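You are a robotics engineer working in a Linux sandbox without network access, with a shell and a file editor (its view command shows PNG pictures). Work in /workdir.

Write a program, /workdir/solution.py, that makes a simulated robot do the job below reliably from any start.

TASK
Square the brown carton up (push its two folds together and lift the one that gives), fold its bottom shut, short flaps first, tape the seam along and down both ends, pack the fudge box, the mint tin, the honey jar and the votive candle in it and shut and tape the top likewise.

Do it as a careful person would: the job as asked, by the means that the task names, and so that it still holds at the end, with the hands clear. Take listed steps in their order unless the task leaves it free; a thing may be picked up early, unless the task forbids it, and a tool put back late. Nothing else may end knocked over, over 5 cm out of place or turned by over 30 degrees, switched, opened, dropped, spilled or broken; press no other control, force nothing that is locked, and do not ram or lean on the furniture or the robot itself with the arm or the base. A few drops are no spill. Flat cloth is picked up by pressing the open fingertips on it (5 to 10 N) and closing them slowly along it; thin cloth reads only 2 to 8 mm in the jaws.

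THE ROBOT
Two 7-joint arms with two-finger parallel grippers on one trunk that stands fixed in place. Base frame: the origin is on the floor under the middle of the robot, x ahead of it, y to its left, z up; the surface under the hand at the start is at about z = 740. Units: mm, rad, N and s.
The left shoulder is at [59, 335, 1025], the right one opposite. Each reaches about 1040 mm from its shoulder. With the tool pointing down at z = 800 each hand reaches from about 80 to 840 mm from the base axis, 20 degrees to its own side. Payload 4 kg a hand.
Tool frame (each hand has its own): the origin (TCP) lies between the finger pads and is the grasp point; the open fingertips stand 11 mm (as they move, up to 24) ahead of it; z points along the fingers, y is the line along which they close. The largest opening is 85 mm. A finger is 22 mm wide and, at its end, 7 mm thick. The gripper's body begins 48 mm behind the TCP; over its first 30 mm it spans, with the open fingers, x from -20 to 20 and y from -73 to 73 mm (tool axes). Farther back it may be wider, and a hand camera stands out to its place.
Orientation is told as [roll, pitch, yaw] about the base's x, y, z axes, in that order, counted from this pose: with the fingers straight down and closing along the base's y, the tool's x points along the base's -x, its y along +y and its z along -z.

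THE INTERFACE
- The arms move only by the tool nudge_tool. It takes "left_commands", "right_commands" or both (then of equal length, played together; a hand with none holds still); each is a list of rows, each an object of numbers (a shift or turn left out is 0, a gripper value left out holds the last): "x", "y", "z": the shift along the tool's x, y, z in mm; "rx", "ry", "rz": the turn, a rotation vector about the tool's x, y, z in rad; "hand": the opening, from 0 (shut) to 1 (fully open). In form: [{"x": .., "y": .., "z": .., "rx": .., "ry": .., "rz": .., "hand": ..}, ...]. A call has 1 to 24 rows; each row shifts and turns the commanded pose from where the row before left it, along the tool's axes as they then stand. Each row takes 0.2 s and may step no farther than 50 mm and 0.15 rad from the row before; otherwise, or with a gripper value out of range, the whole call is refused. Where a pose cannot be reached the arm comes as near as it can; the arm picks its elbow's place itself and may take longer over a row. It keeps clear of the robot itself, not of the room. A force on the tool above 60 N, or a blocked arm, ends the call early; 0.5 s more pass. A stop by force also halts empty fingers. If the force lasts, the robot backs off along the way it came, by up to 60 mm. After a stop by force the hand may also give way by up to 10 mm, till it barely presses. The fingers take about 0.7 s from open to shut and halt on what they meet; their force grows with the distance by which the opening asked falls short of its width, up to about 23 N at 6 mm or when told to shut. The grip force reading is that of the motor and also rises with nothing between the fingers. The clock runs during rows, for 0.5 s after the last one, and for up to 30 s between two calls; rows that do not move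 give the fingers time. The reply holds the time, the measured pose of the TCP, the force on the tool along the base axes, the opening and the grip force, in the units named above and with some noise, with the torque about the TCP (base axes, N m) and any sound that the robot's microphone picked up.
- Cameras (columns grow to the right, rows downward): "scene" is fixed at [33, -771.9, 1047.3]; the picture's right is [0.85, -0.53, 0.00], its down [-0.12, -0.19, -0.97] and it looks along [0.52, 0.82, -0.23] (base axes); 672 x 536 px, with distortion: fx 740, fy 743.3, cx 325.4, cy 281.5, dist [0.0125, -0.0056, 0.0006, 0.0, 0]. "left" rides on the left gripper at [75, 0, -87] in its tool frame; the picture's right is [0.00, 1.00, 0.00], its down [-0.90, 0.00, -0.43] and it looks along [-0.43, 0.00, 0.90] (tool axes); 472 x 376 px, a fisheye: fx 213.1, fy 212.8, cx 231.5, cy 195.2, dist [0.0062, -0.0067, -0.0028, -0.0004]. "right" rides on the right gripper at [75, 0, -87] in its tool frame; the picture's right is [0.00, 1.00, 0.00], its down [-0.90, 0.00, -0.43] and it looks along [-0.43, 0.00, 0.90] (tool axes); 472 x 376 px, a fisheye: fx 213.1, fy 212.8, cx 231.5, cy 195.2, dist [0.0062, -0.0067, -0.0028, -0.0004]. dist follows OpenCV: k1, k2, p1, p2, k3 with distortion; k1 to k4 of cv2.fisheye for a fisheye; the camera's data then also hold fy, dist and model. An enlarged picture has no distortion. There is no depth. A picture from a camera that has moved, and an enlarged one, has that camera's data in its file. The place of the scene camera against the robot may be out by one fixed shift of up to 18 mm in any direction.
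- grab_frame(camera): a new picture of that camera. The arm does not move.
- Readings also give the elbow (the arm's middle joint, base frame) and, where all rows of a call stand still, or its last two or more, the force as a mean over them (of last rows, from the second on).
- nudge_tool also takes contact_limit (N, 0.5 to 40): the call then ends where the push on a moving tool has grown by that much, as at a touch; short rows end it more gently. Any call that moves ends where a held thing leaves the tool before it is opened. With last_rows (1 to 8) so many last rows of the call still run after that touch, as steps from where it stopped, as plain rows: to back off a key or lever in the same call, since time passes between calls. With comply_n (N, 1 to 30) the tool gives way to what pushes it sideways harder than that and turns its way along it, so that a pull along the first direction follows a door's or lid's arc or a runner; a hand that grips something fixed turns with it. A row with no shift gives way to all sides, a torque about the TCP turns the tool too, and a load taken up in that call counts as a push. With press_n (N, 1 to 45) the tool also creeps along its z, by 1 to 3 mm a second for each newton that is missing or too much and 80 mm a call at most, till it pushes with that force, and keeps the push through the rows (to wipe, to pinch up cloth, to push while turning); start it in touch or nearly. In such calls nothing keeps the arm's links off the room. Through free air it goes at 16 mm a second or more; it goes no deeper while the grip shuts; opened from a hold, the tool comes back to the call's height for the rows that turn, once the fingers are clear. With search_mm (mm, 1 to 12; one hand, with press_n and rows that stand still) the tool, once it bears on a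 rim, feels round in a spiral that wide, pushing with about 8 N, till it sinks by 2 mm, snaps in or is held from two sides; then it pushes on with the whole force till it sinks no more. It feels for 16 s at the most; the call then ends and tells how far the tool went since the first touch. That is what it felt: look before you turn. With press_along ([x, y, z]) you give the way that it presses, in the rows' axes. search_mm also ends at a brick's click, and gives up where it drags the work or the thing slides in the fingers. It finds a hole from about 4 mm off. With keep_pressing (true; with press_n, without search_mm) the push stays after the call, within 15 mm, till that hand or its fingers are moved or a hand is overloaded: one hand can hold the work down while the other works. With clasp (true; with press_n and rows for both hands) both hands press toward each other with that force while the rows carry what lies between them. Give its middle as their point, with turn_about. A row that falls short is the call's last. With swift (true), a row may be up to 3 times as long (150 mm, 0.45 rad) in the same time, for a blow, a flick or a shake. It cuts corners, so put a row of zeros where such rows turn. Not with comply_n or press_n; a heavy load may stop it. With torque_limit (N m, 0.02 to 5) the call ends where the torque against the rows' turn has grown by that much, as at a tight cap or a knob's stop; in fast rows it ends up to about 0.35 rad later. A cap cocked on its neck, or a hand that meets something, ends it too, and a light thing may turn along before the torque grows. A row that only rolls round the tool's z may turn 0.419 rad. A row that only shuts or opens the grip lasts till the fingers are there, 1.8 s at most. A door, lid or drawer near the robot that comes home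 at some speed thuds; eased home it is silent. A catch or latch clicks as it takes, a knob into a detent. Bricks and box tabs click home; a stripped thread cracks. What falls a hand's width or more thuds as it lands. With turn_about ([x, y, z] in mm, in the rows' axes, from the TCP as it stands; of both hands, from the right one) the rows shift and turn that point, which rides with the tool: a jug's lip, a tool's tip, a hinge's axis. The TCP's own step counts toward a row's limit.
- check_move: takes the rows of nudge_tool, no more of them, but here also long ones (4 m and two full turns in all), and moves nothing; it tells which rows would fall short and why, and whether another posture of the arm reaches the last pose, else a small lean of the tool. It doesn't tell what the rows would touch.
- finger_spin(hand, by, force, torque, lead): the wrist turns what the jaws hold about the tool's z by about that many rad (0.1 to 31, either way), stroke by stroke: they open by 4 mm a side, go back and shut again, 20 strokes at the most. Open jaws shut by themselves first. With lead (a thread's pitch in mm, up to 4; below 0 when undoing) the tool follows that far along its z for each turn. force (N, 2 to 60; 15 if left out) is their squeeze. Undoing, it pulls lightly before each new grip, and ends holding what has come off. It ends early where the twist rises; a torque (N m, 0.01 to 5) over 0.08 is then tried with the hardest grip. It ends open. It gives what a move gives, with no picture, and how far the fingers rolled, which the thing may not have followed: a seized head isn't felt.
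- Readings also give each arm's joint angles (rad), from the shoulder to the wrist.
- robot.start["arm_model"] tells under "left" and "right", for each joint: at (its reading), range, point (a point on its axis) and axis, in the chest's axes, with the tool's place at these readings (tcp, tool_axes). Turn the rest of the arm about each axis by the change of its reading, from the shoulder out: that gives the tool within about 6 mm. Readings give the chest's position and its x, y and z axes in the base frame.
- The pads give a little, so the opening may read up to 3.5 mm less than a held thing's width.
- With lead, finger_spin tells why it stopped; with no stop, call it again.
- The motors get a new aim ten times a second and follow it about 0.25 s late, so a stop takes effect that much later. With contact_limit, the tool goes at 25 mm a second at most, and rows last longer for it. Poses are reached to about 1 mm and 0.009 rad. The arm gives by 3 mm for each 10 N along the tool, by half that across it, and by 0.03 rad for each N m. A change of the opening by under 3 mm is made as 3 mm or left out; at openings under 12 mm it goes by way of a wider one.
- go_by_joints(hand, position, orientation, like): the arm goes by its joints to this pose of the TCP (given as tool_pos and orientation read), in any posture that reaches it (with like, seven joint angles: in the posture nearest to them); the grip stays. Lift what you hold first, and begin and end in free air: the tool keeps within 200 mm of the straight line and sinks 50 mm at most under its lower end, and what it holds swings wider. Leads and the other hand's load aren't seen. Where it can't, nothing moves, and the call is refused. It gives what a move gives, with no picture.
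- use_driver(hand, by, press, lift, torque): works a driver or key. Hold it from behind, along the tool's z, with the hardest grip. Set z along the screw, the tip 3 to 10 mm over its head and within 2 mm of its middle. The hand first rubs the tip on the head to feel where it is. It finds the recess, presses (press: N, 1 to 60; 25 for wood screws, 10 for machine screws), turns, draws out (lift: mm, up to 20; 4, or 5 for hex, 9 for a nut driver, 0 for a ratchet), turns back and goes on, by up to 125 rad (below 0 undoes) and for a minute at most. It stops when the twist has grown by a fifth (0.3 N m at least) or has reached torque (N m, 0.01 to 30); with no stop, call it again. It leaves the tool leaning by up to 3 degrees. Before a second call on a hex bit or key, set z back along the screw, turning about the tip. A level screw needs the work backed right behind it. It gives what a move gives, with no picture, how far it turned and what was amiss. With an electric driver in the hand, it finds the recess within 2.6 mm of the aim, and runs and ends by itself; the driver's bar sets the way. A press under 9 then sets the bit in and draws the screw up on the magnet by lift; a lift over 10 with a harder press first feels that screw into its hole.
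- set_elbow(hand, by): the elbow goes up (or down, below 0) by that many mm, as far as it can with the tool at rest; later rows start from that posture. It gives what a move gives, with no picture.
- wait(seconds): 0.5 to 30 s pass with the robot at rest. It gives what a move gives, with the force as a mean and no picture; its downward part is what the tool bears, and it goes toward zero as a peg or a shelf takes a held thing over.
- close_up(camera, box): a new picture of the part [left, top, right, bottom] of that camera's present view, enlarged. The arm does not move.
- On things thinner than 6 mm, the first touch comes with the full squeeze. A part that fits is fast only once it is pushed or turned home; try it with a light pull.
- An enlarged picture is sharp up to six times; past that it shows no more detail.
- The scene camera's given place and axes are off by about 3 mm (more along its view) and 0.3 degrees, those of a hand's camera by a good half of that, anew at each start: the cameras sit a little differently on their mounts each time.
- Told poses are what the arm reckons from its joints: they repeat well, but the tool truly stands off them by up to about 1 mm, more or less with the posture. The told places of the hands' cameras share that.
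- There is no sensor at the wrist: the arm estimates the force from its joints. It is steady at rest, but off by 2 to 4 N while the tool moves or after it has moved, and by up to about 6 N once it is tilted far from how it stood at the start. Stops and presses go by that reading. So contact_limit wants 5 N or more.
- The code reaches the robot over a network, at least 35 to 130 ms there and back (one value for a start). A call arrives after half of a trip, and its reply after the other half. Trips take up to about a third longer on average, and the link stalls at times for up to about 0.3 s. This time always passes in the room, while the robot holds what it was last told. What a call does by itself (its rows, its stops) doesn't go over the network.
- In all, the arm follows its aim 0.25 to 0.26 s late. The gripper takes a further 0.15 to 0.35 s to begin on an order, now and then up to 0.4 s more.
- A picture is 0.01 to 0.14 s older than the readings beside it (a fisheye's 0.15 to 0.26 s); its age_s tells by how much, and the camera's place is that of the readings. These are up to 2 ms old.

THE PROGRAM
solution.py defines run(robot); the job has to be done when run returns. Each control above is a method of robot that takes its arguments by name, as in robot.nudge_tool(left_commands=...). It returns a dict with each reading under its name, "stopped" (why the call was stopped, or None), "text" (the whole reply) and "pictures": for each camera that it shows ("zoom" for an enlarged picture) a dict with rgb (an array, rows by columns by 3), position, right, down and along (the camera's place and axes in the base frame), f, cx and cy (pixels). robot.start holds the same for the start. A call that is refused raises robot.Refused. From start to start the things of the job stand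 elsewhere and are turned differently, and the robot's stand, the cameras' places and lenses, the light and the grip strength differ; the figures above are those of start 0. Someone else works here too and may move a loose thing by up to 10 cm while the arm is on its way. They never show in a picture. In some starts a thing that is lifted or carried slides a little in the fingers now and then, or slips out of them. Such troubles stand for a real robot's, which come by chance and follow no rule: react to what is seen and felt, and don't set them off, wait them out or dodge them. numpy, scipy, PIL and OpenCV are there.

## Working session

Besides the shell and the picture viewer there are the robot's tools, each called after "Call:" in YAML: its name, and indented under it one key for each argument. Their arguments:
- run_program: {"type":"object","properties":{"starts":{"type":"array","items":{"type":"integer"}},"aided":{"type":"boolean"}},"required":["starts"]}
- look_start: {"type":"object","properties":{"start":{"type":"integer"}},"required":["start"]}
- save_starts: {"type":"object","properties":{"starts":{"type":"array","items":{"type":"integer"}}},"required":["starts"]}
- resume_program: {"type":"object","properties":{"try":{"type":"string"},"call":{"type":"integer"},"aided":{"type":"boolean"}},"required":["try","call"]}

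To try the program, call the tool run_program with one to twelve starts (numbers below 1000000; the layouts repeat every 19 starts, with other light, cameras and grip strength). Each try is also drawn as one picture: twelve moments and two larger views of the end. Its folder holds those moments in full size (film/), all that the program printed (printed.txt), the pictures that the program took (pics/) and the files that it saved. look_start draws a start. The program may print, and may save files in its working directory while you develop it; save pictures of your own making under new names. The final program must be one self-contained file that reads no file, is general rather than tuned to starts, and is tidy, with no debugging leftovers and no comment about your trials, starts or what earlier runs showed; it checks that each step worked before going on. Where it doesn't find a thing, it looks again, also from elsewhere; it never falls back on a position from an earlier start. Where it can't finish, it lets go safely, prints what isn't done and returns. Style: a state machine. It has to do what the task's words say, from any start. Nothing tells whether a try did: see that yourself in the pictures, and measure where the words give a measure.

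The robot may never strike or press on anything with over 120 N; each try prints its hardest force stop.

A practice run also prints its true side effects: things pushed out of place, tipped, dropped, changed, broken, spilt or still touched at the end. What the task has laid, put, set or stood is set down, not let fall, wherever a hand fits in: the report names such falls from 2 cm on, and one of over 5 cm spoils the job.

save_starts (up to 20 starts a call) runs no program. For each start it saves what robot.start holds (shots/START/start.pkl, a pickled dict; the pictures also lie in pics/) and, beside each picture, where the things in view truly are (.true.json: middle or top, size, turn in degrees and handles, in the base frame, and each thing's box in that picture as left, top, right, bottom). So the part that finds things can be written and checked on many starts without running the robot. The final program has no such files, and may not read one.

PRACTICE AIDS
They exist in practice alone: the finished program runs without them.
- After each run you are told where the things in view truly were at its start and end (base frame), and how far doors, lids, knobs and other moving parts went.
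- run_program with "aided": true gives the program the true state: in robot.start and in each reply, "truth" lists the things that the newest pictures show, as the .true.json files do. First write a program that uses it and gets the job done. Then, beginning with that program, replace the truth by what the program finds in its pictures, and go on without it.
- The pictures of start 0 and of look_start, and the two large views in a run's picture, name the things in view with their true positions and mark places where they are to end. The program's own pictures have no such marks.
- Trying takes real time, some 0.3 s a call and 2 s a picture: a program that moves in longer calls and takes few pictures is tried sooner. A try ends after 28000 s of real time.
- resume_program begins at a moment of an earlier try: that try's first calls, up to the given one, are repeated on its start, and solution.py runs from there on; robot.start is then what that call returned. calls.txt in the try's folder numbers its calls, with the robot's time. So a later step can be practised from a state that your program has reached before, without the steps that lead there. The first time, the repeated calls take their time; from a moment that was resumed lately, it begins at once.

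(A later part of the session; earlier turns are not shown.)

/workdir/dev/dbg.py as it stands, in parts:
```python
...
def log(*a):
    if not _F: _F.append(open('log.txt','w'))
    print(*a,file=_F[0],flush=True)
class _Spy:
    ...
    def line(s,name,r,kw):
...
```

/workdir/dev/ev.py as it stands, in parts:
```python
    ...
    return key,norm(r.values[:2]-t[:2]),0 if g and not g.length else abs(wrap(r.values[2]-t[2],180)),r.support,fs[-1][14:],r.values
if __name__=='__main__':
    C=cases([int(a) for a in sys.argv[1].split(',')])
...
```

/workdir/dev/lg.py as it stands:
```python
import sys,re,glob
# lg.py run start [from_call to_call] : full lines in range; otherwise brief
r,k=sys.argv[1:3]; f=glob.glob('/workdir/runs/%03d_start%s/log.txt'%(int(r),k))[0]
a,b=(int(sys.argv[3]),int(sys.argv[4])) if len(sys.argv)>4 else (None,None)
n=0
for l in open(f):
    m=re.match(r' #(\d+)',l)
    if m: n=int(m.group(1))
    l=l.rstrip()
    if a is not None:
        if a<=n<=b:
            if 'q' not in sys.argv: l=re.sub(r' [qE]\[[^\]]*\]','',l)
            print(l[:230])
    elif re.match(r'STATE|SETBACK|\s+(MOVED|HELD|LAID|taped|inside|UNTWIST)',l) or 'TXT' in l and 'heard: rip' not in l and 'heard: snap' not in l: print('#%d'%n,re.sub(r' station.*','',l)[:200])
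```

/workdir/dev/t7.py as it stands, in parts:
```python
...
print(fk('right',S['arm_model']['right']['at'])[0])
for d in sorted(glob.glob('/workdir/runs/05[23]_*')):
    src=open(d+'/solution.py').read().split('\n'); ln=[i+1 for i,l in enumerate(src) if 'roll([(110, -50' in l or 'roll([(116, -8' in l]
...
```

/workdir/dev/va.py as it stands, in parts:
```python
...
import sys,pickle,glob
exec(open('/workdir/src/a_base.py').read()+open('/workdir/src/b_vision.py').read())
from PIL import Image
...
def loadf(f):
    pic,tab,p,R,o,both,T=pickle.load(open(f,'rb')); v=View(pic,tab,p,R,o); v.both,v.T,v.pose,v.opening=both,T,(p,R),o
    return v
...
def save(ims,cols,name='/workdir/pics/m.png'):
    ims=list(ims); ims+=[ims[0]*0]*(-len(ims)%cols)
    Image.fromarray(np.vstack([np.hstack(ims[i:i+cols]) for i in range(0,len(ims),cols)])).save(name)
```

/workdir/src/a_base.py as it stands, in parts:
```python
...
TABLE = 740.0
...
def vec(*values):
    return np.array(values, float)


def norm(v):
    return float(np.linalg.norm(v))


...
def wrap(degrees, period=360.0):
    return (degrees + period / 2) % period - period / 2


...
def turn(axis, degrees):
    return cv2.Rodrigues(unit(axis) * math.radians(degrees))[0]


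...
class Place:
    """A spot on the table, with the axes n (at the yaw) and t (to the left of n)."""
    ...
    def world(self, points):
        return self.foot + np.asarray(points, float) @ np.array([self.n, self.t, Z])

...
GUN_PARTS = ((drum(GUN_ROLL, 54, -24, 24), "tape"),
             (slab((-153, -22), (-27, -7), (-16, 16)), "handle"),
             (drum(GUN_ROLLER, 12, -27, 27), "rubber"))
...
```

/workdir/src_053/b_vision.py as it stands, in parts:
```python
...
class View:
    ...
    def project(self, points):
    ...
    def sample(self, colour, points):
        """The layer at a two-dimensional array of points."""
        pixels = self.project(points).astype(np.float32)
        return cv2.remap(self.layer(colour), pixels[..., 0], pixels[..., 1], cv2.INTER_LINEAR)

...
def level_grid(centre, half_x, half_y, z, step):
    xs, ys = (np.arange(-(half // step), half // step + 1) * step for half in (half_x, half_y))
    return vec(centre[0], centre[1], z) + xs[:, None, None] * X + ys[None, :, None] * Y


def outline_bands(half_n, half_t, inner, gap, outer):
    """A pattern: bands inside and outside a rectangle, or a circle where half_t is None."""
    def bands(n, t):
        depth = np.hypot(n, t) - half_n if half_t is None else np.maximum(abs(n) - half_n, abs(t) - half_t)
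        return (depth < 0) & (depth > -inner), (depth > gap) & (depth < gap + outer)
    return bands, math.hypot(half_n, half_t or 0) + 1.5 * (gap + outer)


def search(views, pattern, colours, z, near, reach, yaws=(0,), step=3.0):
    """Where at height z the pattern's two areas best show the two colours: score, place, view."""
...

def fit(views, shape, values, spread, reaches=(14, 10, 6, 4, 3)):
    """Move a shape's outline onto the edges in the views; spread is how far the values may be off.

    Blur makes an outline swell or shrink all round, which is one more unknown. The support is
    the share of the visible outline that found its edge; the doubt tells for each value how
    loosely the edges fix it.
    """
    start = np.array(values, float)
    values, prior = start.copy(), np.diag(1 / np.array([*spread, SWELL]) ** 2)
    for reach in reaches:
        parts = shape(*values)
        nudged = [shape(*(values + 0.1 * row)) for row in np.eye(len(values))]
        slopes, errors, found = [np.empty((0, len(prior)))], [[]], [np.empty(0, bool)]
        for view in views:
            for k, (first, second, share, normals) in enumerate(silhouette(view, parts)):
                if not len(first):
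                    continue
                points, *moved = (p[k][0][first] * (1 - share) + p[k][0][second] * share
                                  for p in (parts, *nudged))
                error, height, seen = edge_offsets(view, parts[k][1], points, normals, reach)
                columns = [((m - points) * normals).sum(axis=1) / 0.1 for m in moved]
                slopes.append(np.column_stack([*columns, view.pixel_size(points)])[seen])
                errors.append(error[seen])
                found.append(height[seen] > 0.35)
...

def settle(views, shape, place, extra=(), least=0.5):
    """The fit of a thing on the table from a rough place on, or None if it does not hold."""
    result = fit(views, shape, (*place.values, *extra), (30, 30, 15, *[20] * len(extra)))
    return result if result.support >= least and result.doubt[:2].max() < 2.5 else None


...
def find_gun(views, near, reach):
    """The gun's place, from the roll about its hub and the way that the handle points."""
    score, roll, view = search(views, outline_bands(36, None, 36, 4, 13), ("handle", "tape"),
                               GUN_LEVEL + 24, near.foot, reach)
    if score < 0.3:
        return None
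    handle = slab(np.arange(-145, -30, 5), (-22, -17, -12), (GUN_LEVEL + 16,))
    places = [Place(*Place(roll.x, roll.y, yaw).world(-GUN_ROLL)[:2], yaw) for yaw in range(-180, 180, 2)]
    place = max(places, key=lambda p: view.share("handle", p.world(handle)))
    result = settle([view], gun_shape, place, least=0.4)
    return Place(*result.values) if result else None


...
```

```bash
cd /workdir; python3 dev/lg.py 54 33 296 316 q | cut -c1-260
```

```text
 #296 t581 lay_tape:1356  R F[-0 1 8] e[-0 -1 2] g22 q[-1.2 -0.0 -0.2 2.3 -1.1 1.1 1.5] E[52 -325 1445]  y1 t90 bt=90 ft=90 lt=91 rt=90
 #297 t583 lay_tape:1357  R F[-1 -1 9] e[-1 -1 3] g22 q[-1.1 -0.2 -0.2 2.4 -1.1 1.0 1.4] E[19 -259 1438]  y1 t90 bt=90 ft=90 lt=91 rt=90
    TXT heard: rip
 #298 t586 lay_tape:1358  L F[2 1 0] e[-1 -0 -1] g0 q[-0.1 1.4 -1.3 1.2 0.3 1.0 1.4] E[472 376 1097]  y1 t90 bt=90 ft=90 lt=91 rt=90
 #299 t587 lay_tape:1359  L F[-1 4 17] e[-0 1 11] g0 q[-0.1 1.4 -1.3 1.2 0.3 1.0 1.5] E[474 377 1087]  y1 t90 bt=90 ft=90 lt=91 rt=90
 #300 t594 lay_tape:1360  R F[-0 2 11] e[-0 -1 3] g22 q[-0.9 -0.8 -1.2 2.0 -0.5 0.8 -0.1] E[-138 -97 1314]  y1 t90 bt=90 ft=90 lt=91 rt=90
    TXT heard: rip, rip, rip, rip
 #301 t598 lay_tape:1361  R F[0 2 10] e[1 1 3] g22 q[-1.0 -0.1 -2.0 2.0 0.8 0.9 -1.4] E[15 -290 1441]  y1 t90 bt=90 ft=90 lt=91 rt=90
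    TXT right hand out of reach, approached as far as the arm can: row 1
 #302 t602 lay_tape:1362  R F[0 3 2] e[1 -0 -0] g22 q[-1.6 -0.8 -2.7 1.3 0.7 1.5 -1.1] E[46 -24 1314]  y1 t90 bt=90 ft=90 lt=91 rt=90
 #303 t604 lay_tape:1364  R F[-2 2 3] e[1 -0 1] g22 q[-1.6 -0.8 -2.8 1.3 0.8 1.5 -1.1] E[62 -30 1320]  y1 t90 bt=90 ft=90 lt=91 rt=90
    TXT right hand out of reach, approached as far as the arm can: row 1
 #304 t606 lay_tape:1366  R F[-1 11 1] e[-0 5 2] g22 q[-1.6 -0.8 -2.7 1.4 0.7 1.4 -1.1] E[46 -17 1306]  y1 t90 bt=90 ft=90 lt=91 rt=90
    TXT heard: rip
 #305 t607 lay_tape:1369  R F[0 9 2] e[-1 5 1] g22 q[-1.6 -0.9 -2.7 1.4 0.7 1.4 -1.2] E[44 -7 1295]  y1 t90 bt=90 ft=90 lt=91 rt=90
    TXT heard: rip, snap, rip
 #306 t610 lay_tape:1370  R F[-0 2 1] e[0 -0 1] g22 q[-1.5 -0.5 -2.5 1.8 0.7 1.0 -1.3] E[18 -118 1386]  y1 t90 bt=90 ft=90 lt=91 rt=90
    TXT heard: snap
 #307 t611 lay_tape:1371  R F[-1 3 1] e[1 0 1] g22 q[-1.5 -0.6 -2.5 1.6 0.6 1.1 -1.2] E[18 -104 1378]  y1 t90 bt=90 ft=90 lt=91 rt=90
 #308 t614 lay_tape:1372  R F[1 1 0] e[-0 2 2] g22 q[-1.5 1.0 -2.6 2.0 1.1 1.4 -1.0] E[53 -673 1269]  y1 t90 bt=90 ft=90 lt=91 rt=90
 #309 t615 lay_tape:1373  L F[2 0 -1] e[-0 1 0] g0 q[-0.1 1.3 -1.4 1.2 0.3 1.1 1.4] E[465 377 1128]  y1 t90 bt=90 ft=90 lt=91 rt=90
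 #310 t618 return_gun:1275  R F[-2 2 2] e[-1 -0 0] g22 q[-1.1 0.8 -1.6 1.1 0.8 1.9 -0.2] E[191 -588 1331]  y1 t90 bt=90 ft=90 lt=91 rt=90
   LONG right 184
 #311 t623 return_gun:1278  R F[-1 1 -1] e[-0 -0 -1] g22 q[-1.1 0.4 -0.8 1.2 0.3 1.6 -2.5] E[120 -468 1418]  y1 t90 bt=90 ft=90 lt=91 rt=90
 #312 t625 return_gun:1278  R F[-1 2 2] e[-1 1 -0] g22 q[-1.1 0.5 -0.7 1.7 0.3 1.1 -2.9] E[139 -492 1405]  y1 t90 bt=90 ft=90 lt=91 rt=90
    HELD green tape gun [-70.8  17.2   8.1] tilt 0
 #313 t629 return_gun:1279  R F[-2 2 8] e[-0 0 0] g22 q[-0.8 0.6 -0.2 2.1 0.2 0.4 -2.7] E[222 -511 1369]  y1 t90 bt=90 ft=90 lt=91 rt=90
    LAID green tape gun None [ 422. -560.  769.] yaw -4.0 tilt 0
 #314 t630 return_gun:1281  R F[-3 4 5] e[-0 -0 -1] g55 q[-0.8 0.6 -0.1 2.1 0.2 0.5 -2.7] E[227 -509 1367]  y1 t90 bt=90 ft=90 lt=91 rt=90
 #316 t633 return_gun:1282  R F[-3 2 6] e[-1 1 -0] g55 q[-0.9 0.2 -0.2 1.6 0.0 1.4 -2.5] E[100 -386 1440]  y1 t90 bt=90 ft=90 lt=91 rt=90
STATE check_tape top call 316 carton [ 398.3 -207.8    1.1] station [ 390. -210.    0.]
   LONG right -184
```

```bash
cd /workdir/dev; ls ../runs/053_start25/v_0[789]* ../runs/053_start35/v_0[89]* ../runs/053_start35/v_10*; cat > g1.py <<'EOF'
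from va import *
fs=['053_start25/v_074_right','053_start25/v_081_right','053_start35/v_089_right','053_start35/v_096_right']
ims=[]
for f in fs:
    try: v=loadf('/workdir/runs/'+f+'.pkl')
    except Exception as e: print(e); continue
    ims.append(cv2.resize(v.picture['rgb'],None,fx=2,fy=2,interpolation=cv2.INTER_CUBIC)); print(v.eye, v.T.get('green tape gun'))
save(ims,2)
EOF
python3 g1.py
```

```text
../runs/053_start25/v_074_right.pkl
../runs/053_start25/v_081_left.pkl
../runs/053_start25/v_081_right.pkl
../runs/053_start25/v_085_left.pkl
../runs/053_start25/v_085_right.pkl
../runs/053_start25/v_089_left.pkl
../runs/053_start25/v_089_right.pkl
../runs/053_start25/v_096_left.pkl
../runs/053_start25/v_096_right.pkl
../runs/053_start35/v_089_right.pkl
../runs/053_start35/v_096_left.pkl
../runs/053_start35/v_096_right.pkl
../runs/053_start35/v_100_left.pkl
../runs/053_start35/v_100_right.pkl
../runs/053_start35/v_104_left.pkl
../runs/053_start35/v_104_right.pkl
[ 301.2 -582.3 1022.9] {'name': 'green tape gun', 'centre': [443.0, -611.0, 786.0], 'size': [307.0, 125.0, 58.0], 'yaw': 11.0, 'tilt': 90, 'foot_top_z': [706.0, 865.0], 'handles': [[354.0, -629.0, 758.0]]}
[ 463.1 -237.2 1210.9] None
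[ 320.3 -591.2 1024.2] {'name': 'green tape gun', 'centre': [268.0, -482.0, 767.0], 'size': [307.0, 125.0, 58.0], 'yaw': 34.0, 'tilt': 174, 'foot_top_z': [721.0, 812.0], 'handles': [[181.0, -520.0, 758.0]]}
[ 452.4 -265.2 1209.4] None
```

View /workdir/pics/m.png

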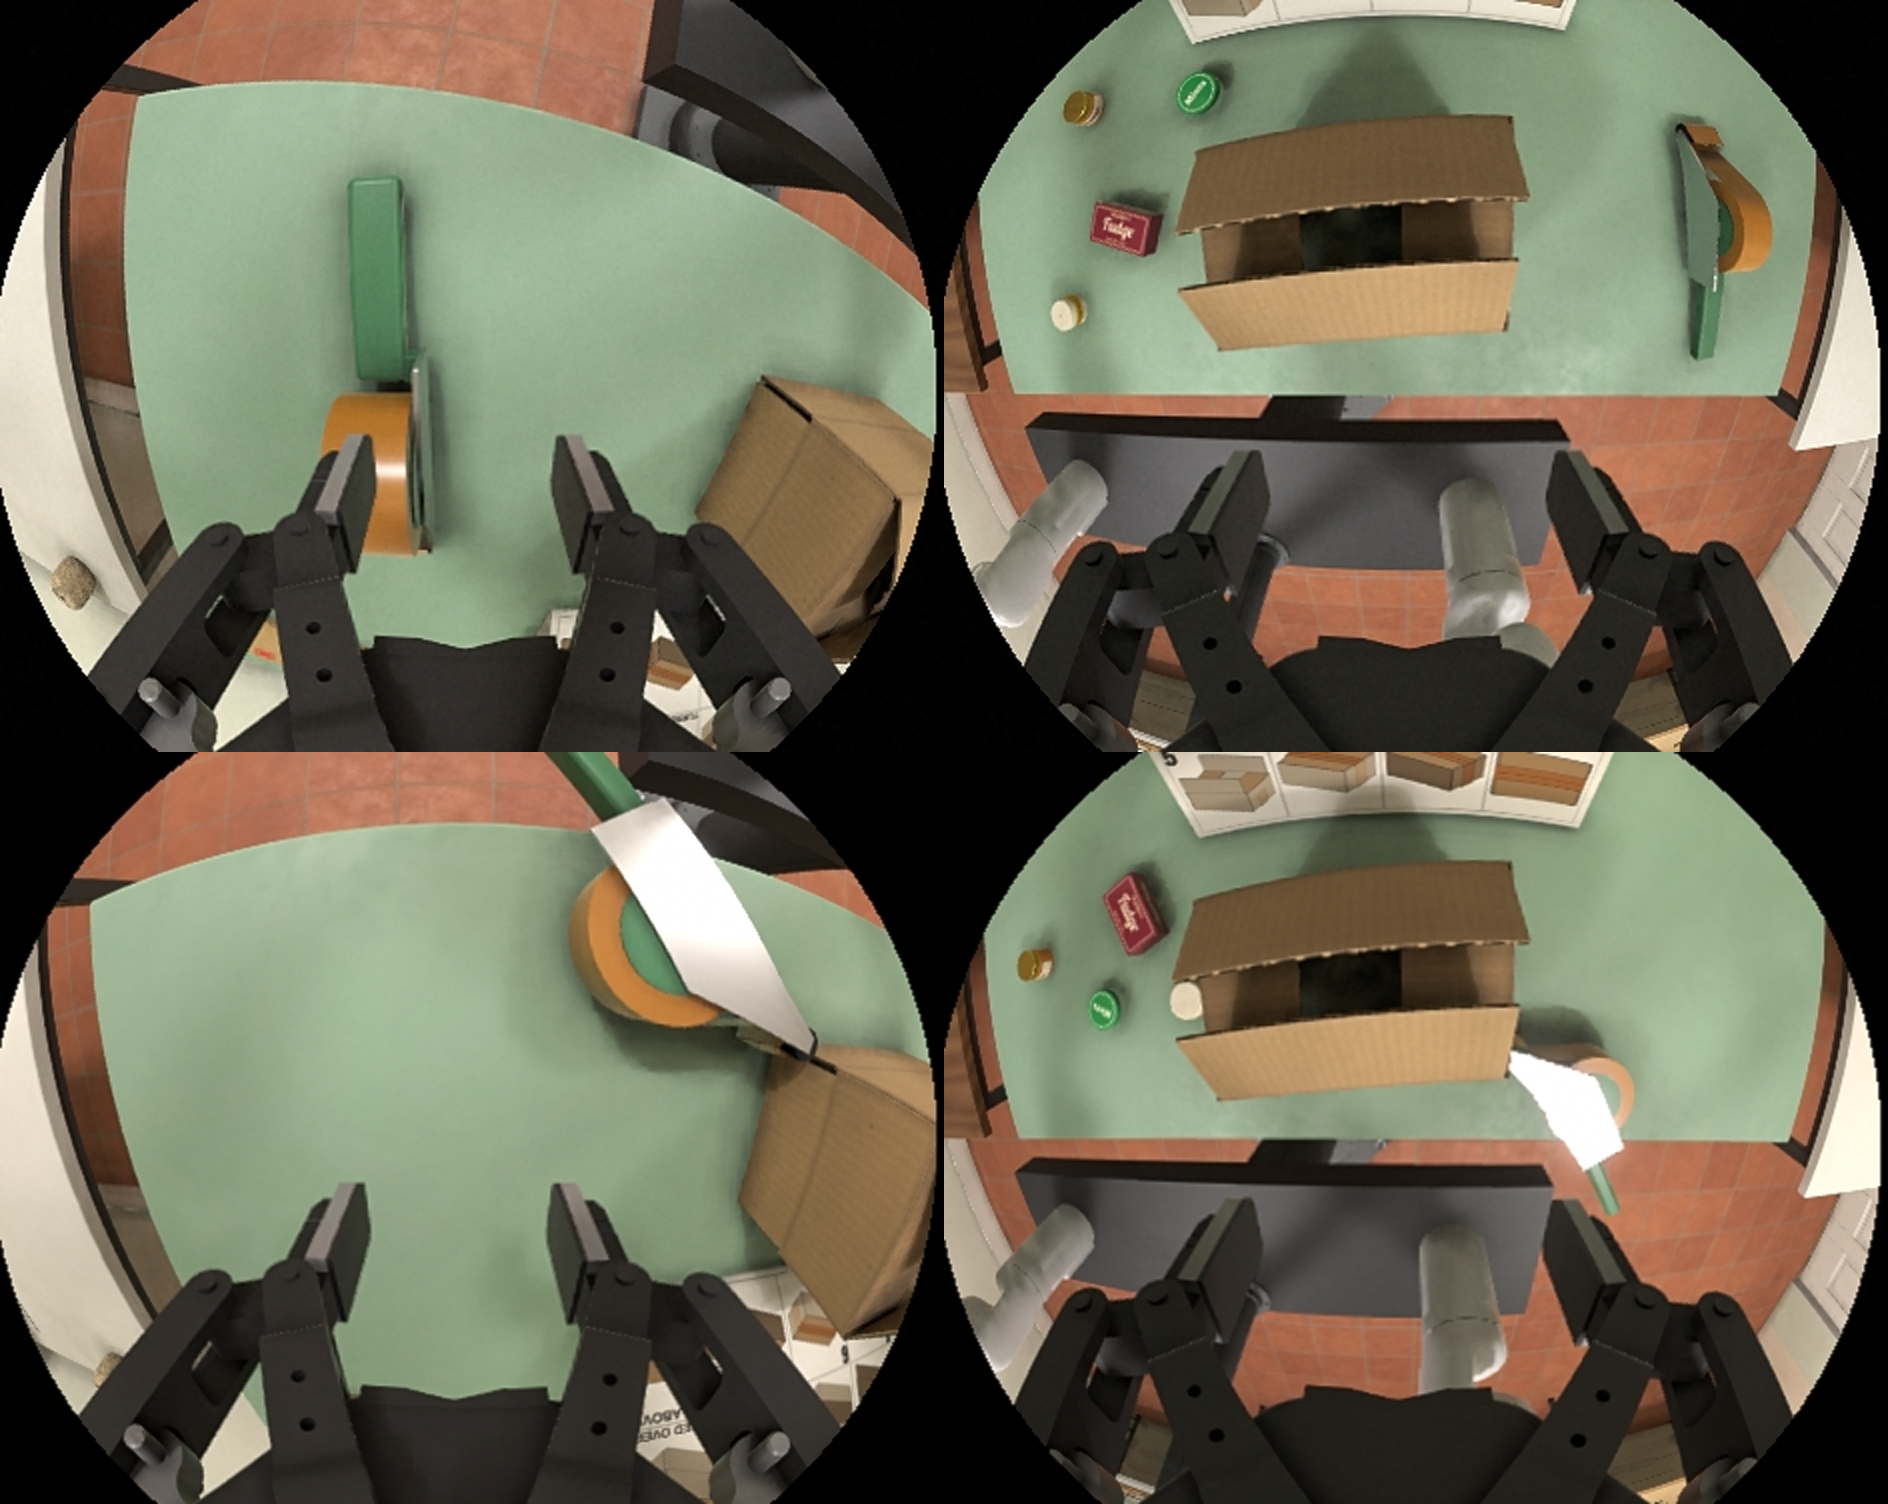

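```bash
cd /workdir; for d in 048_start0 049_start10 052_start12 053_start25 053_start35; do echo == $d; n=$(grep -n "left the tool" runs/$d/log.txt | head -1 | cut -d: -f1); sed -n "$((n-14)),$((n+4))p" runs/$d/log.txt | grep -v 'fit\| pic' | sed -E 's/ q\[[^]]*\]//g' | cut -c1-170; done; echo; grep -c HELD runs/05[23]*/log.txt | head -30
```

```text
== 048_start0
STATE tape bottom call 63 carton [ 444.3 -198.7    4.2] station [ 440. -200.    0.]
 #64 t130 take_gun:1085  L F[1 2 -1] e[-0 -0 1] g85 R F[-0 2 -2] e[-1 -0 0] g55 C(442 -198 866) y4 t90 bb=49 fb=51 lb=90 rb=91 rw=87
 #67 t136 take_gun:1095  R F[-1 1 -1] e[-1 -1 -0] g55 C(442 -198 866) y4 t90 fb=51 lb=90 rb=91 rw=87
 #70 t140 take_gun:1095  R F[0 1 -1] e[0 -1 0] g55 C(442 -198 866) y4 t90 fb=51 lb=90 rb=91 rw=87
 #73 t142 take_gun:1100  R F[-1 0 1] e[0 -1 0] g22 C(442 -198 866) y4 t90 fb=51 lb=90 rb=91 rw=87
    HELD green tape gun [-60.5   6.9  82.6] tilt 0
 #75 t145 take_gun:1105  R F[1 -1 -1] e[0 -0 -74] g0 C(442 -198 866) y4 t90 bb=49 fb=51 lb=90 rb=91 rw=87 
    TXT stopped in row 6 (right hand): the held thing left the tool; the commanded pose is now the measured one
SETBACK Setback('the tape gun slipped out of the right hand')
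    LAID green tape gun None [ 528. -525.  769.] yaw 35.0 tilt 0
 #78 t148 rise:811  L F[1 0 0] e[0 0 0] g85 C(442 -198 866) y4 t90 bb=49 fb=51 lb=90 rb=91 rw=87
 #79 t150 rise:811  R F[0 -1 -1] e[-1 -0 1] g0 C(442 -198 866) y4 t90 bb=49 fb=51 lb=90 rb=91 rw=87
== 049_start10
    HELD green tape gun [-70.4  17.3   7.5] tilt 1
 #266 t507 take_gun:1108  R F[-0 0 -4] e[-0 -0 0] g22  y1 t90 bt=51 ft=50 lt=91 rt=90 rw=87
 #267 t509 take_gun:1109  R F[0 -1 -4] e[0 0 0] g22 C(448 -189 792) y1 t90 bt=51 ft=50 lt=91 rt=90 rw=87
 #268 t514 tip_gun:1118  R F[-1 0 -4] e[1 -0 0] g22 C(448 -189 792) y1 t90 bt=51 ft=50 lt=91 rt=90 rw=87
 #269 t518 tip_gun:1118  R F[-0 0 -5] e[0 0 1] g22 C(448 -189 792) y1 t90 bt=51 ft=50 lt=91 rt=90 rw=87
 #270 t522 tip_gun:1119  L F[0 0 3] e[-1 -1 0] g0 C(448 -189 792) y1 t90 bt=51 ft=50 lt=91 rt=90 rw=87
    HELD green tape gun [-59.   17.4  61.1] tilt 47
 #271 t524 tip_gun:1120  L F[-0 6 5] e[-1 1 3] g0 C(448 -189 792) y1 t90 bt=51 ft=50 lt=91 rt=90 rw=87
 #272 t526 tip_gun:1121  L F[-0 3 1] e[-1 -1 -1] g0 C(448 -189 792) y1 t90 bt=51 ft=50 lt=91 rt=90 rw=87
 #273 t529 tip_gun:1122  R F[-1 -0 -3] e[-0 -1 1] g22 C(448 -189 792) y1 t90 bt=51 ft=50 lt=91 rt=90 rw=87
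 #274 t532 measure_gun:1146  L F[-0 2 1] e[-1 0 -0] g85 R F[0 -2 -3] e[-0 0 1] g22 C(448 -189 792) y1 t90 bt=51 ft=50 lt=91 rt=90 rw=87
 #277 t535 lay_tape:1188  L F[1 -2 0] e[-37 -1 104] g75 R F[-2 -0 5] e[-0 55 176] g0 C(448 -189 792) y1 t90 bt=51 ft=50 lt=91 rt=90 rw=87 
    TXT stopped in row 8 (right hand): the held thing left the tool; the commanded pose is now the measured one
SETBACK Setback('the tape gun slipped out of the right hand')
 #280 t538 rise:812  L F[1 -2 0] e[0 0 -0] g75 C(448 -189 792) y1 t90 bt=51 ft=50 lt=91 rt=90 rw=87
 #281 t539 rise:812  R F[-2 -0 5] e[0 0 0] g0 C(448 -189 792) y1 t90 bt=51 ft=50 lt=91 rt=90 rw=87
STATE tape top call 281 carton [ 449.9 -188.9    0.8] station [ 440. -190.    0.]
== 052_start12
    HELD green tape gun [-58.   17.5  58.3] tilt 46
 #344 t670 take_gun:1225  R F[0 -0 -3] e[-0 -0 -0] g22  y-1 t90 bt=51 ft=49 lt=90 rt=90 rw=87
 #345 t672 take_gun:1226  R F[-1 1 -2] e[-1 -1 0] g22 C(448 -258 792) y-1 t90 bt=51 ft=49 lt=90 rt=90 rw=87
 #346 t675 tip_gun:1235  R F[3 -0 -4] e[-1 -1 0] g22 C(448 -258 792) y-1 t90 bt=51 ft=49 lt=90 rt=90 rw=87
 #347 t679 tip_gun:1236  L F[1 2 -1] e[-1 -0 0] g0 C(448 -258 792) y-1 t90 bt=51 ft=49 lt=90 rt=90 rw=87
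 #348 t682 tip_gun:1237  L F[0 5 3] e[0 1 2] g0 C(448 -258 792) y-1 t90 bt=51 ft=49 lt=90 rt=90 rw=87
 #349 t683 tip_gun:1238  L F[1 2 -2] e[-0 1 -1] g0 C(448 -258 792) y-1 t90 bt=51 ft=49 lt=90 rt=90 rw=87
    HELD green tape gun [-55.   17.5  59.9] tilt 47
 #350 t686 tip_gun:1239  R F[-3 0 -5] e[-1 -0 0] g22 C(448 -258 792) y-1 t90 bt=51 ft=49 lt=90 rt=90 rw=87
 #351 t689 measure_gun:1264  L F[0 3 -2] e[0 -0 -2] g85 R F[3 0 -2] e[-1 0 -1] g22 C(448 -258 792) y-1 t90 bt=51 ft=49 lt=90 rt=90 rw=87
 #354 t693 lay_tape:1306  L F[0 -2 2] e[-6 24 74] g75 R F[0 -1 3] e[1 28 162] g0 C(448 -258 792) y-1 t90 bt=51 ft=49 lt=90 rt=90 rw=87 
    TXT heard: thud 
    TXT stopped in row 14 (right hand): the held thing left the tool; the commanded pose is now the measured one
SETBACK Setback('the tape gun slipped out of the right hand')
 #357 t697 rise:864  L F[-0 -2 1] e[0 0 0] g75 C(448 -258 792) y-1 t90 bt=51 ft=49 lt=90 rt=90 rw=87
 #358 t698 rise:864  R F[0 -1 3] e[0 0 0] g0 C(448 -258 792) y-1 t90 bt=51 ft=49 lt=90 rt=90 rw=87
STATE tape top call 358 carton [ 447.7 -255.7   -1. ] station [ 440. -260.    0.]
== 053_start25
STATE tape bottom call 55 carton [ 442.3 -197.7    3.7] station [ 440. -200.    0.]
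 #56 t119 take_gun:1222  L F[0 1 -0] e[-0 1 0] g85 R F[-1 -2 2] e[-0 -1 -1] g55  y4 t90 bb=50 fb=51 lb=90 rb=91
 #59 t125 take_gun:1232  R F[-1 -0 -0] e[-0 -0 -0] g55 C(442 -198 866) y4 t90 bb=50 fb=51 lb=90 rb=91 rw=87
 #62 t129 take_gun:1232  R F[-0 -0 -0] e[-0 -0 -0] g55 C(442 -198 866) y4 t90 bb=50 fb=51 lb=90 rb=91 rw=87
 #65 t132 take_gun:1237  R F[1 -1 1] e[-0 -0 0] g22 C(442 -198 866) y4 t90 bb=50 fb=51 lb=90 rb=91 rw=87
    HELD green tape gun [-56.8 -51.6 121.9] tilt 90
 #67 t136 take_gun:1242  R F[0 1 -1] e[1 -0 -18] g0 C(442 -198 866) y4 t90 bb=50 fb=51 lb=90 rb=91 rw=87 
    TXT stopped in row 9 (right hand): the held thing left the tool; the commanded pose is now the measured one
SETBACK Setback('the tape gun slipped out of the right hand')
    LAID green tape gun None [ 443. -611.  786.] yaw 11.0 tilt 90
 #70 t139 rise:872  L F[0 -0 -1] e[0 0 0] g85 C(442 -198 866) y4 t90 bb=50 fb=51 lb=90 rb=91 rw=87
 #71 t141 rise:872  R F[0 -0 -0] e[0 0 0] g0 C(442 -198 866) y4 t90 bb=50 fb=51 lb=90 rb=91 rw=87
== 053_start35
 #71 t139 take_gun:1232  R F[-1 -0 -0] e[0 0 0] g55 C(432 -226 866) y4 t90 fb=51 lb=91 rb=92 rw=87
 #74 t143 take_gun:1232  R F[-1 0 1] e[0 -0 -1] g55 C(432 -226 866) y4 t90 fb=51 lb=91 rb=92 rw=87
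 #77 t145 take_gun:1237  R F[-1 1 1] e[0 -0 -0] g22 C(432 -226 866) y4 t90 fb=51 lb=91 rb=92 rw=87
    HELD green tape gun [-58.8  16.8  59.4] tilt 45
 #79 t149 take_gun:1242  R F[-1 -0 -3] e[-0 -0 -0] g22 C(432 -226 866) y4 t90 bb=49 fb=51 lb=91 rb=92 rw=87
    HELD green tape gun [115.2  87.8 354.9] tilt 159
 #80 t151 take_gun:1243  R F[-1 0 1] e[0 0 1] g0 C(432 -226 866) y4 t90 bb=49 fb=51 lb=91 rb=92 rw=87 
    TXT heard: thud 
    TXT stopped in row 5 (right hand): the held thing left the tool; the commanded pose is now the measured one
    HELD green tape gun [127.4 110.1 369.5] tilt 174
SETBACK Setback('the tape gun slipped out of the right hand')
    LAID green tape gun None [ 268. -482.  767.] yaw 34.0 tilt 174
 #83 t154 rise:872  L F[1 -0 0] e[0 0 0] g85 C(432 -226 866) y4 t90 bb=49 fb=51 lb=91 rb=92 rw=87 

runs/052_start1/log.txt:0
runs/052_start11/log.txt:6
runs/052_start12/log.txt:22
runs/052_start13/log.txt:4
runs/052_start14/log.txt:4
runs/052_start17/log.txt:10
runs/052_start18/log.txt:8
runs/052_start2/log.txt:7
runs/052_start3/log.txt:10
runs/052_start4/log.txt:7
runs/052_start7/log.txt:7
runs/052_start9/log.txt:12
runs/053_start19/log.txt:13
runs/053_start20/log.txt:10
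runs/053_start21/log.txt:0
runs/053_start24/log.txt:8
runs/053_start25/log.txt:1
runs/053_start26/log.txt:13
runs/053_start27/log.txt:12
runs/053_start29/log.txt:13
runs/053_start32/log.txt:12
runs/053_start33/log.txt:12
runs/053_start34/log.txt:10
runs/053_start35/log.txt:3
```

```bash
cd /workdir/dev; cat > g2.py <<'EOF'
from va import *
def rect(f,c,yaw,roll,pitch,z):
    v=loadf('/workdir/runs/'+f+'.pkl'); R=turn(Z,yaw)@turn(Y,-pitch)@turn(X,roll)
    n,t=np.meshgrid(np.arange(-170,170,.25),np.arange(90,-90,-.25)); P=np.dstack([n,t,0*n+z])@R.T+c
    im=v.sample('rgb',P).astype(np.uint8).copy()
    for a in range(-160,170,20):
        cv2.line(im,((a+170)*4,0),((a+170)*4,720),(255,255,0) if a else (255,0,0),1); cv2.putText(im,str(a),((a+170)*4+2,14),0,.45,(0,0,255))
    for b in range(-80,90,20):
        cv2.line(im,(0,(90-b)*4),(1360,(90-b)*4),(255,255,0) if b else (255,0,0),1); cv2.putText(im,str(b),(2,(90-b)*4-2),0,.45,(0,0,255))
    return im
save([rect('053_start35/v_089_right',vec(268,-482,767),34,180,5.5,-29),rect('053_start25/v_085_right',vec(443,-611,786),11,90,6.8,-29)],1)
EOF
python3 g2.py
```

```text
(no output)
```

View /workdir/pics/m.png

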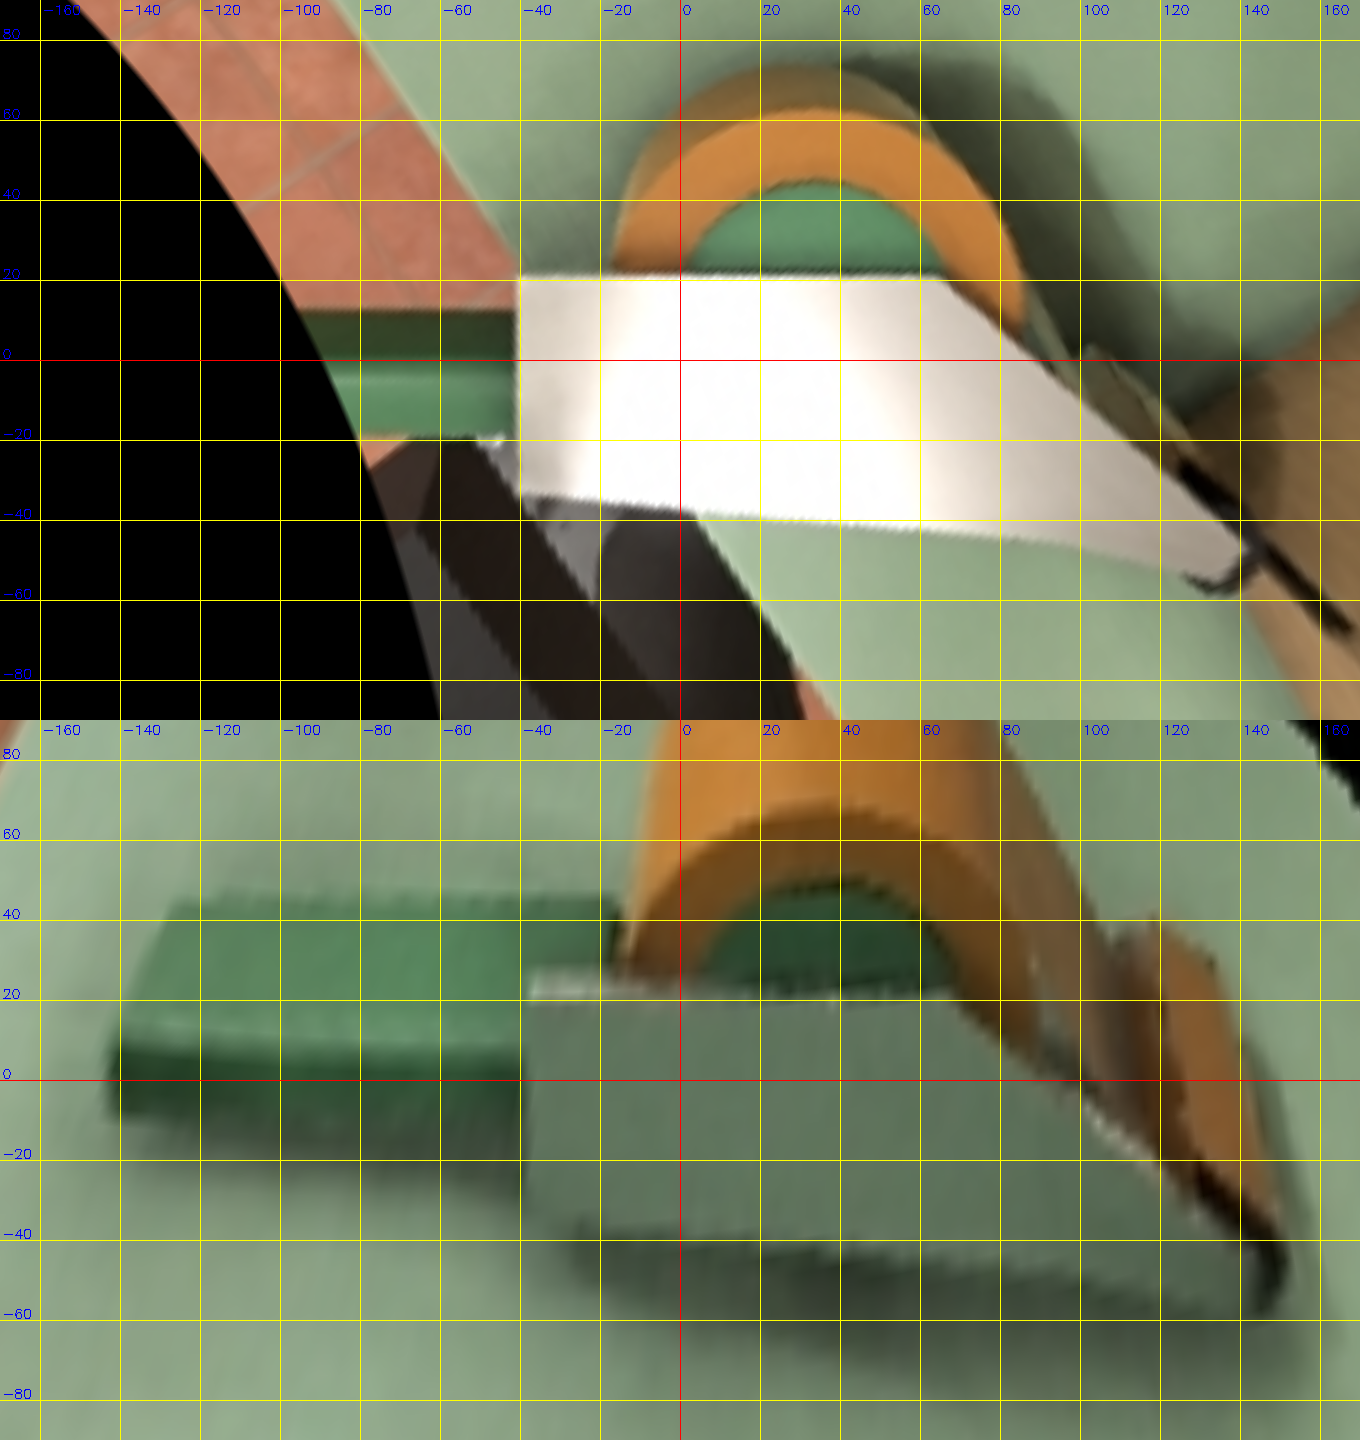

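```bash
cd /workdir/dev; cat > g3.py <<'EOF'
from va import *
import os,time
from multiprocessing import Pool
GUN_PLATE = np.array([(n, t, z) for n, t in ((-40, 21), (66, 21), (148, -47), (140, -57), (-40, -35)) for z in (-29, -25)],float)
RESTS={"flat":(0,0,29),"flipped":(180,4,27),"on its roller":(90,7,46),"on its roll":(-90,21,48)}
def rested(points,rest):
    roll,pitch,level=RESTS[rest]
    return points@(turn(Y,-pitch)@turn(X,roll)).T+Z*(TABLE+level)
def gshape(rest):
    parts=[(rested(p,rest),c) for p,c in GUN_PARTS+(((GUN_PLATE,None),) if rest!='flat' else ())]
    return lambda x,y,yaw:[(Place(x,y,yaw).world(p),c) for p,c in parts]
src=open('/workdir/src/b_vision.py').read(); src=src[src.index('def fit('):src.index('def settle')].replace('if not len(first):','if not (len(first) and parts[k][1]):'); exec(src)
def find2(views,near,reach):
    score,bar,view=search(views,outline_bands(55,9,9,12,12),("handle","not handle"),TABLE+38,near.foot,reach,range(-90,90,6),4.0)
    if score<0.3: return score,[]
    out=[]
    for rest,yaw in product(RESTS,(bar.yaw,bar.yaw+180)):
        start=Place(*Place(bar.x,bar.y,yaw).world(-rested(vec(-92,-17,0),rest))[:2],yaw)
        r=fit([view],gshape(rest),start.values,(30,30,15),(25,18,12,8,5,4,3))
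        out.append((r.support,rest,r.values,r.doubt))
    return score,sorted(out,key=lambda o:-o[0])
def one(f):
    v=loadf(f); g=(v.T or {}).get('green tape gun')
    if not g or g['centre'][2]>790: return None
    c=np.array(g['centre']); t0=time.time(); s,o=find2([v],Place(450,-200),600); dt=time.time()-t0
    old=find_gun([v],Place(450,-200),600)
    return f[14:-4],g['tilt'],v.eye[2]-740,norm(v.eye[:2]-c[:2]),s,[(round(a,2),b,round(norm(w[:2]-c[:2]),1),round(wrap(w[2]-g['yaw']),1)) for a,b,w,d in o[:2]],old and round(norm(old.foot[:2]-c[:2]),1),dt
if __name__=='__main__':
    fs=[]
    for d in sorted(glob.glob('/workdir/runs/05[23]_*')):
        L=open(d+'/log.txt').read().split('\n')
        fs+=glob.glob(d+'/v_004_right.pkl')
        prev=None
        for i,l in enumerate(L):
            m=re.match(r' #(\d+) pic right',l)
            if m and 'gun_shape' in L[i+1] and 'held' not in L[i+1] and int(m.group(1))>10:
                if prev is None or int(m.group(1))-prev>10: fs.append(d+'/v_%03d_right.pkl'%int(m.group(1)))
                prev=int(m.group(1))
    fs+=['/workdir/runs/053_start25/v_%03d_right.pkl'%k for k in(74,81,85,89)]+['/workdir/runs/053_start35/v_%03d_right.pkl'%k for k in(89,96,100,104)]
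    for r in Pool(os.cpu_count()).map(one,fs):
        if r: print('%s t%d h%.0f d%.0f s%.2f %s old %s %.1fs'%r)
EOF
OMP_NUM_THREADS=1 python3 g3.py | sed 's/np.float64//g'; nproc
```

```text
052_start11/v_070_right t0 h284 d143 s0.99 [(0.63, 'flat', 0.8, (1.2)), (0.57, 'flipped', 175.4, (-180.0))] old 0.8 1.0s
052_start12/v_004_right t0 h471 d238 s0.99 [(0.8, 'flat', 3.6, (-0.1)), (0.54, 'on its roll', 12.3, (15.0))] old 3.6 0.9s
052_start12/v_069_right t0 h283 d145 s0.98 [(0.67, 'flat', 2.8, (1.2)), (0.55, 'flipped', 174.7, (180.0))] old 2.8 0.9s
052_start12/v_335_right t0 h284 d147 s0.99 [(0.67, 'flat', 3.5, (1.4)), (0.55, 'flipped', 173.3, (-179.5))] old 3.5 1.0s
052_start12/v_361_right t0 h283 d185 s0.60 [(0.23, 'on its roll', 75.6, (162.2)), (0.21, 'on its roller', 79.7, (-20.4))] old 3.6 0.9s
052_start13/v_004_right t0 h471 d230 s0.99 [(0.75, 'flat', 5.1, (-0.6)), (0.52, 'on its roll', 5.3, (14.1))] old 5.2 0.9s
052_start13/v_074_right t0 h284 d145 s0.99 [(0.68, 'flat', 5.2, (0.9)), (0.55, 'flipped', 172.3, (179.7))] old 5.2 1.0s
052_start14/v_070_right t0 h285 d147 s0.99 [(0.69, 'flat', 5.5, (0.8)), (0.54, 'on its roller', 18.7, (0.3))] old 5.5 1.1s
052_start17/v_004_right t0 h472 d233 s1.00 [(0.77, 'flat', 5.4, (-0.3)), (0.56, 'on its roll', 8.3, (14.4))] old 5.4 1.0s
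052_start17/v_069_right t0 h284 d142 s0.99 [(0.66, 'flat', 3.3, (1.2)), (0.57, 'flipped', 176.1, (-179.9))] old 3.3 0.9s
052_start17/v_278_right t0 h285 d150 s0.99 [(0.68, 'flat', 3.2, (1.4)), (0.55, 'on its roller', 17.9, (0.1))] old 3.2 1.0s
052_start18/v_004_right t0 h471 d252 s0.96 [(0.78, 'flat', 4.0, (-0.4)), (0.55, 'on its roll', 11.6, (15.8))] old 4.0 0.9s
052_start18/v_069_right t0 h285 d142 s0.97 [(0.66, 'flat', 3.8, (0.9)), (0.57, 'flipped', 173.3, (179.7))] old 3.8 1.0s
052_start2/v_070_right t0 h284 d144 s0.95 [(0.67, 'flat', 2.8, (1.1)), (0.58, 'on its roll', 17.7, (1.1))] old 2.8 1.0s
052_start3/v_070_right t0 h284 d140 s0.97 [(0.7, 'flat', 3.5, (0.9)), (0.57, 'flipped', 174.2, (179.9))] old 3.7 0.9s
052_start3/v_319_right t0 h283 d143 s0.98 [(0.66, 'flat', 3.5, (1.3)), (0.57, 'flipped', 173.7, (-179.9))] old 3.5 0.9s
052_start4/v_004_right t0 h470 d243 s1.00 [(0.81, 'flat', 5.1, (-1.0)), (0.52, 'flipped', 9.3, (18.2))] old 5.1 1.0s
052_start4/v_073_right t0 h284 d146 s0.98 [(0.68, 'flat', 1.2, (1.2)), (0.56, 'flipped', 175.1, (179.6))] old 1.2 1.0s
052_start7/v_069_right t0 h284 d144 s0.99 [(0.67, 'flat', 2.1, (1.3)), (0.57, 'flipped', 175.3, (-180.0))] old 2.1 0.9s
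052_start9/v_069_right t0 h282 d145 s0.99 [(0.71, 'flat', 4.1, (0.6)), (0.55, 'flipped', 172.7, (179.4))] old 4.0 1.0s
052_start9/v_278_right t0 h283 d144 s0.99 [(0.68, 'flat', 3.7, (0.9)), (0.58, 'on its roll', 159.4, (179.9))] old 3.7 0.9s
053_start19/v_058_right t0 h283 d144 s1.00 [(0.66, 'flat', 3.0, (0.6)), (0.57, 'flipped', 174.5, (179.7))] old 3.0 0.9s
053_start19/v_254_right t0 h282 d151 s0.99 [(0.66, 'flat', 3.3, (1.1)), (0.55, 'on its roller', 18.8, (0.3))] old 3.3 1.0s
053_start20/v_069_right t0 h283 d142 s0.98 [(0.65, 'flat', 1.7, (0.5)), (0.57, 'flipped', 175.2, (179.4))] old 1.7 0.9s
053_start20/v_267_right t0 h283 d145 s0.98 [(0.67, 'flat', 2.2, (1.4)), (0.56, 'flipped', 174.3, (-179.8))] old 2.2 0.9s
053_start24/v_070_right t0 h284 d142 s1.00 [(0.7, 'flat', 0.4, (1.0)), (0.57, 'flipped', 175.3, (179.9))] old 0.4 1.0s
053_start24/v_268_right t0 h283 d149 s0.99 [(0.67, 'flat', 0.4, (1.0)), (0.56, 'flipped', 175.9, (179.9))] old 0.4 0.9s
053_start25/v_058_right t0 h283 d144 s0.98 [(0.65, 'flat', 3.4, (0.8)), (0.56, 'flipped', 173.4, (179.9))] old 3.3 0.9s
053_start26/v_069_right t0 h284 d144 s0.99 [(0.66, 'flat', 3.7, (1.1)), (0.55, 'flipped', 173.2, (-179.9))] old 3.7 0.9s
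053_start26/v_280_right t0 h284 d149 s0.99 [(0.67, 'flat', 4.4, (0.7)), (0.54, 'on its roller', 17.7, (-0.5))] old 4.4 1.0s
053_start27/v_069_right t0 h282 d142 s1.00 [(0.68, 'flat', 2.1, (0.7)), (0.57, 'flipped', 177.0, (179.8))] old 2.1 0.9s
053_start27/v_281_right t0 h283 d149 s0.99 [(0.63, 'flat', 2.6, (0.5)), (0.55, 'flipped', 175.9, (179.4))] old 2.6 1.0s
053_start29/v_069_right t0 h284 d144 s0.99 [(0.68, 'flat', 4.7, (1.1)), (0.61, 'on its roll', 164.0, (179.6))] old 4.9 1.0s
053_start29/v_268_right t0 h284 d149 s0.98 [(0.68, 'flat', 3.6, (0.7)), (0.56, 'on its roller', 17.7, (-0.8))] old 3.6 0.9s
053_start32/v_074_right t0 h283 d144 s0.99 [(0.7, 'flat', 1.7, (0.9)), (0.56, 'flipped', 174.5, (179.8))] old 1.7 1.0s
053_start32/v_274_right t0 h282 d147 s1.00 [(0.7, 'flat', 2.0, (1.0)), (0.55, 'on its roll', 181.0, (179.3))] old 2.0 1.0s
053_start33/v_070_right t0 h284 d144 s1.00 [(0.66, 'flat', 2.1, (1.2)), (0.57, 'flipped', 176.3, (-180.0))] old 2.1 0.9s
053_start33/v_271_right t0 h282 d152 s0.99 [(0.68, 'flat', 2.1, (1.0)), (0.56, 'on its roller', 19.2, (-0.6))] old 2.1 0.9s
053_start34/v_069_right t0 h283 d142 s0.99 [(0.67, 'flat', 4.3, (0.8)), (0.56, 'flipped', 172.7, (179.7))] old 4.3 0.9s
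053_start34/v_265_right t0 h283 d140 s0.98 [(0.66, 'flat', 4.2, (1.0)), (0.57, 'flipped', 172.6, (179.8))] old 4.2 1.0s
053_start35/v_070_right t0 h284 d142 s1.00 [(0.65, 'flat', 1.8, (1.4)), (0.57, 'flipped', 175.2, (-179.7))] old 1.8 1.0s
053_start25/v_074_right t90 h283 d145 s1.00 [(0.85, 'on its roller', 0.3, (-0.3)), (0.55, 'on its roll', 5.8, (-3.6))] old None 0.9s
053_start35/v_089_right t174 h284 d121 s0.56 [(0.61, 'on its roll', 198.6, (-168.8)), (0.6, 'on its roller', 200.6, (-175.7))] old None 0.9s
053_start35/v_100_right t174 h469 d184 s0.42 [(0.19, 'on its roll', 512.7, (-167.6)), (0.17, 'on its roller', 525.9, (-176.6))] old None 1.0s
2
```

```bash
cd /workdir/dev; cat > g4.py <<'EOF'
from va import *
ims=[]
for k in (96,100,104):
    v=loadf('/workdir/runs/053_start35/v_%03d_right.pkl'%k); g=level_grid((270,-480),200,200,TABLE+38,1.0)[::-1,::-1]
    ims+=[(v.sample('rgb',g)*(0.5+0.5*v.sample('seen',g)[...,None])).astype(np.uint8)]+[(np.dstack([v.sample('tape',g),v.sample('handle',g),v.sample('table',g)])*255).astype(np.uint8)]
    print(v.eye, np.array([cv2.remap(v.ratios[...,i].astype(np.float32),*v.project(vec(160,-535,770)[None,None]).astype(np.float32).transpose(2,0,1),cv2.INTER_LINEAR)[0,0] for i in range(3)]))
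save(ims[0::2]+ims[1::2],3)
EOF
python3 g4.py
```

```text
[ 452.4 -265.2 1209.4] [-0.05 -0.02  0.1 ]
[ 362.1 -324.4 1208.9] [ 0.   -0.05  0.14]
[ 511.5 -205.6 1210.1] [-0.07  0.03 -0.07]
```

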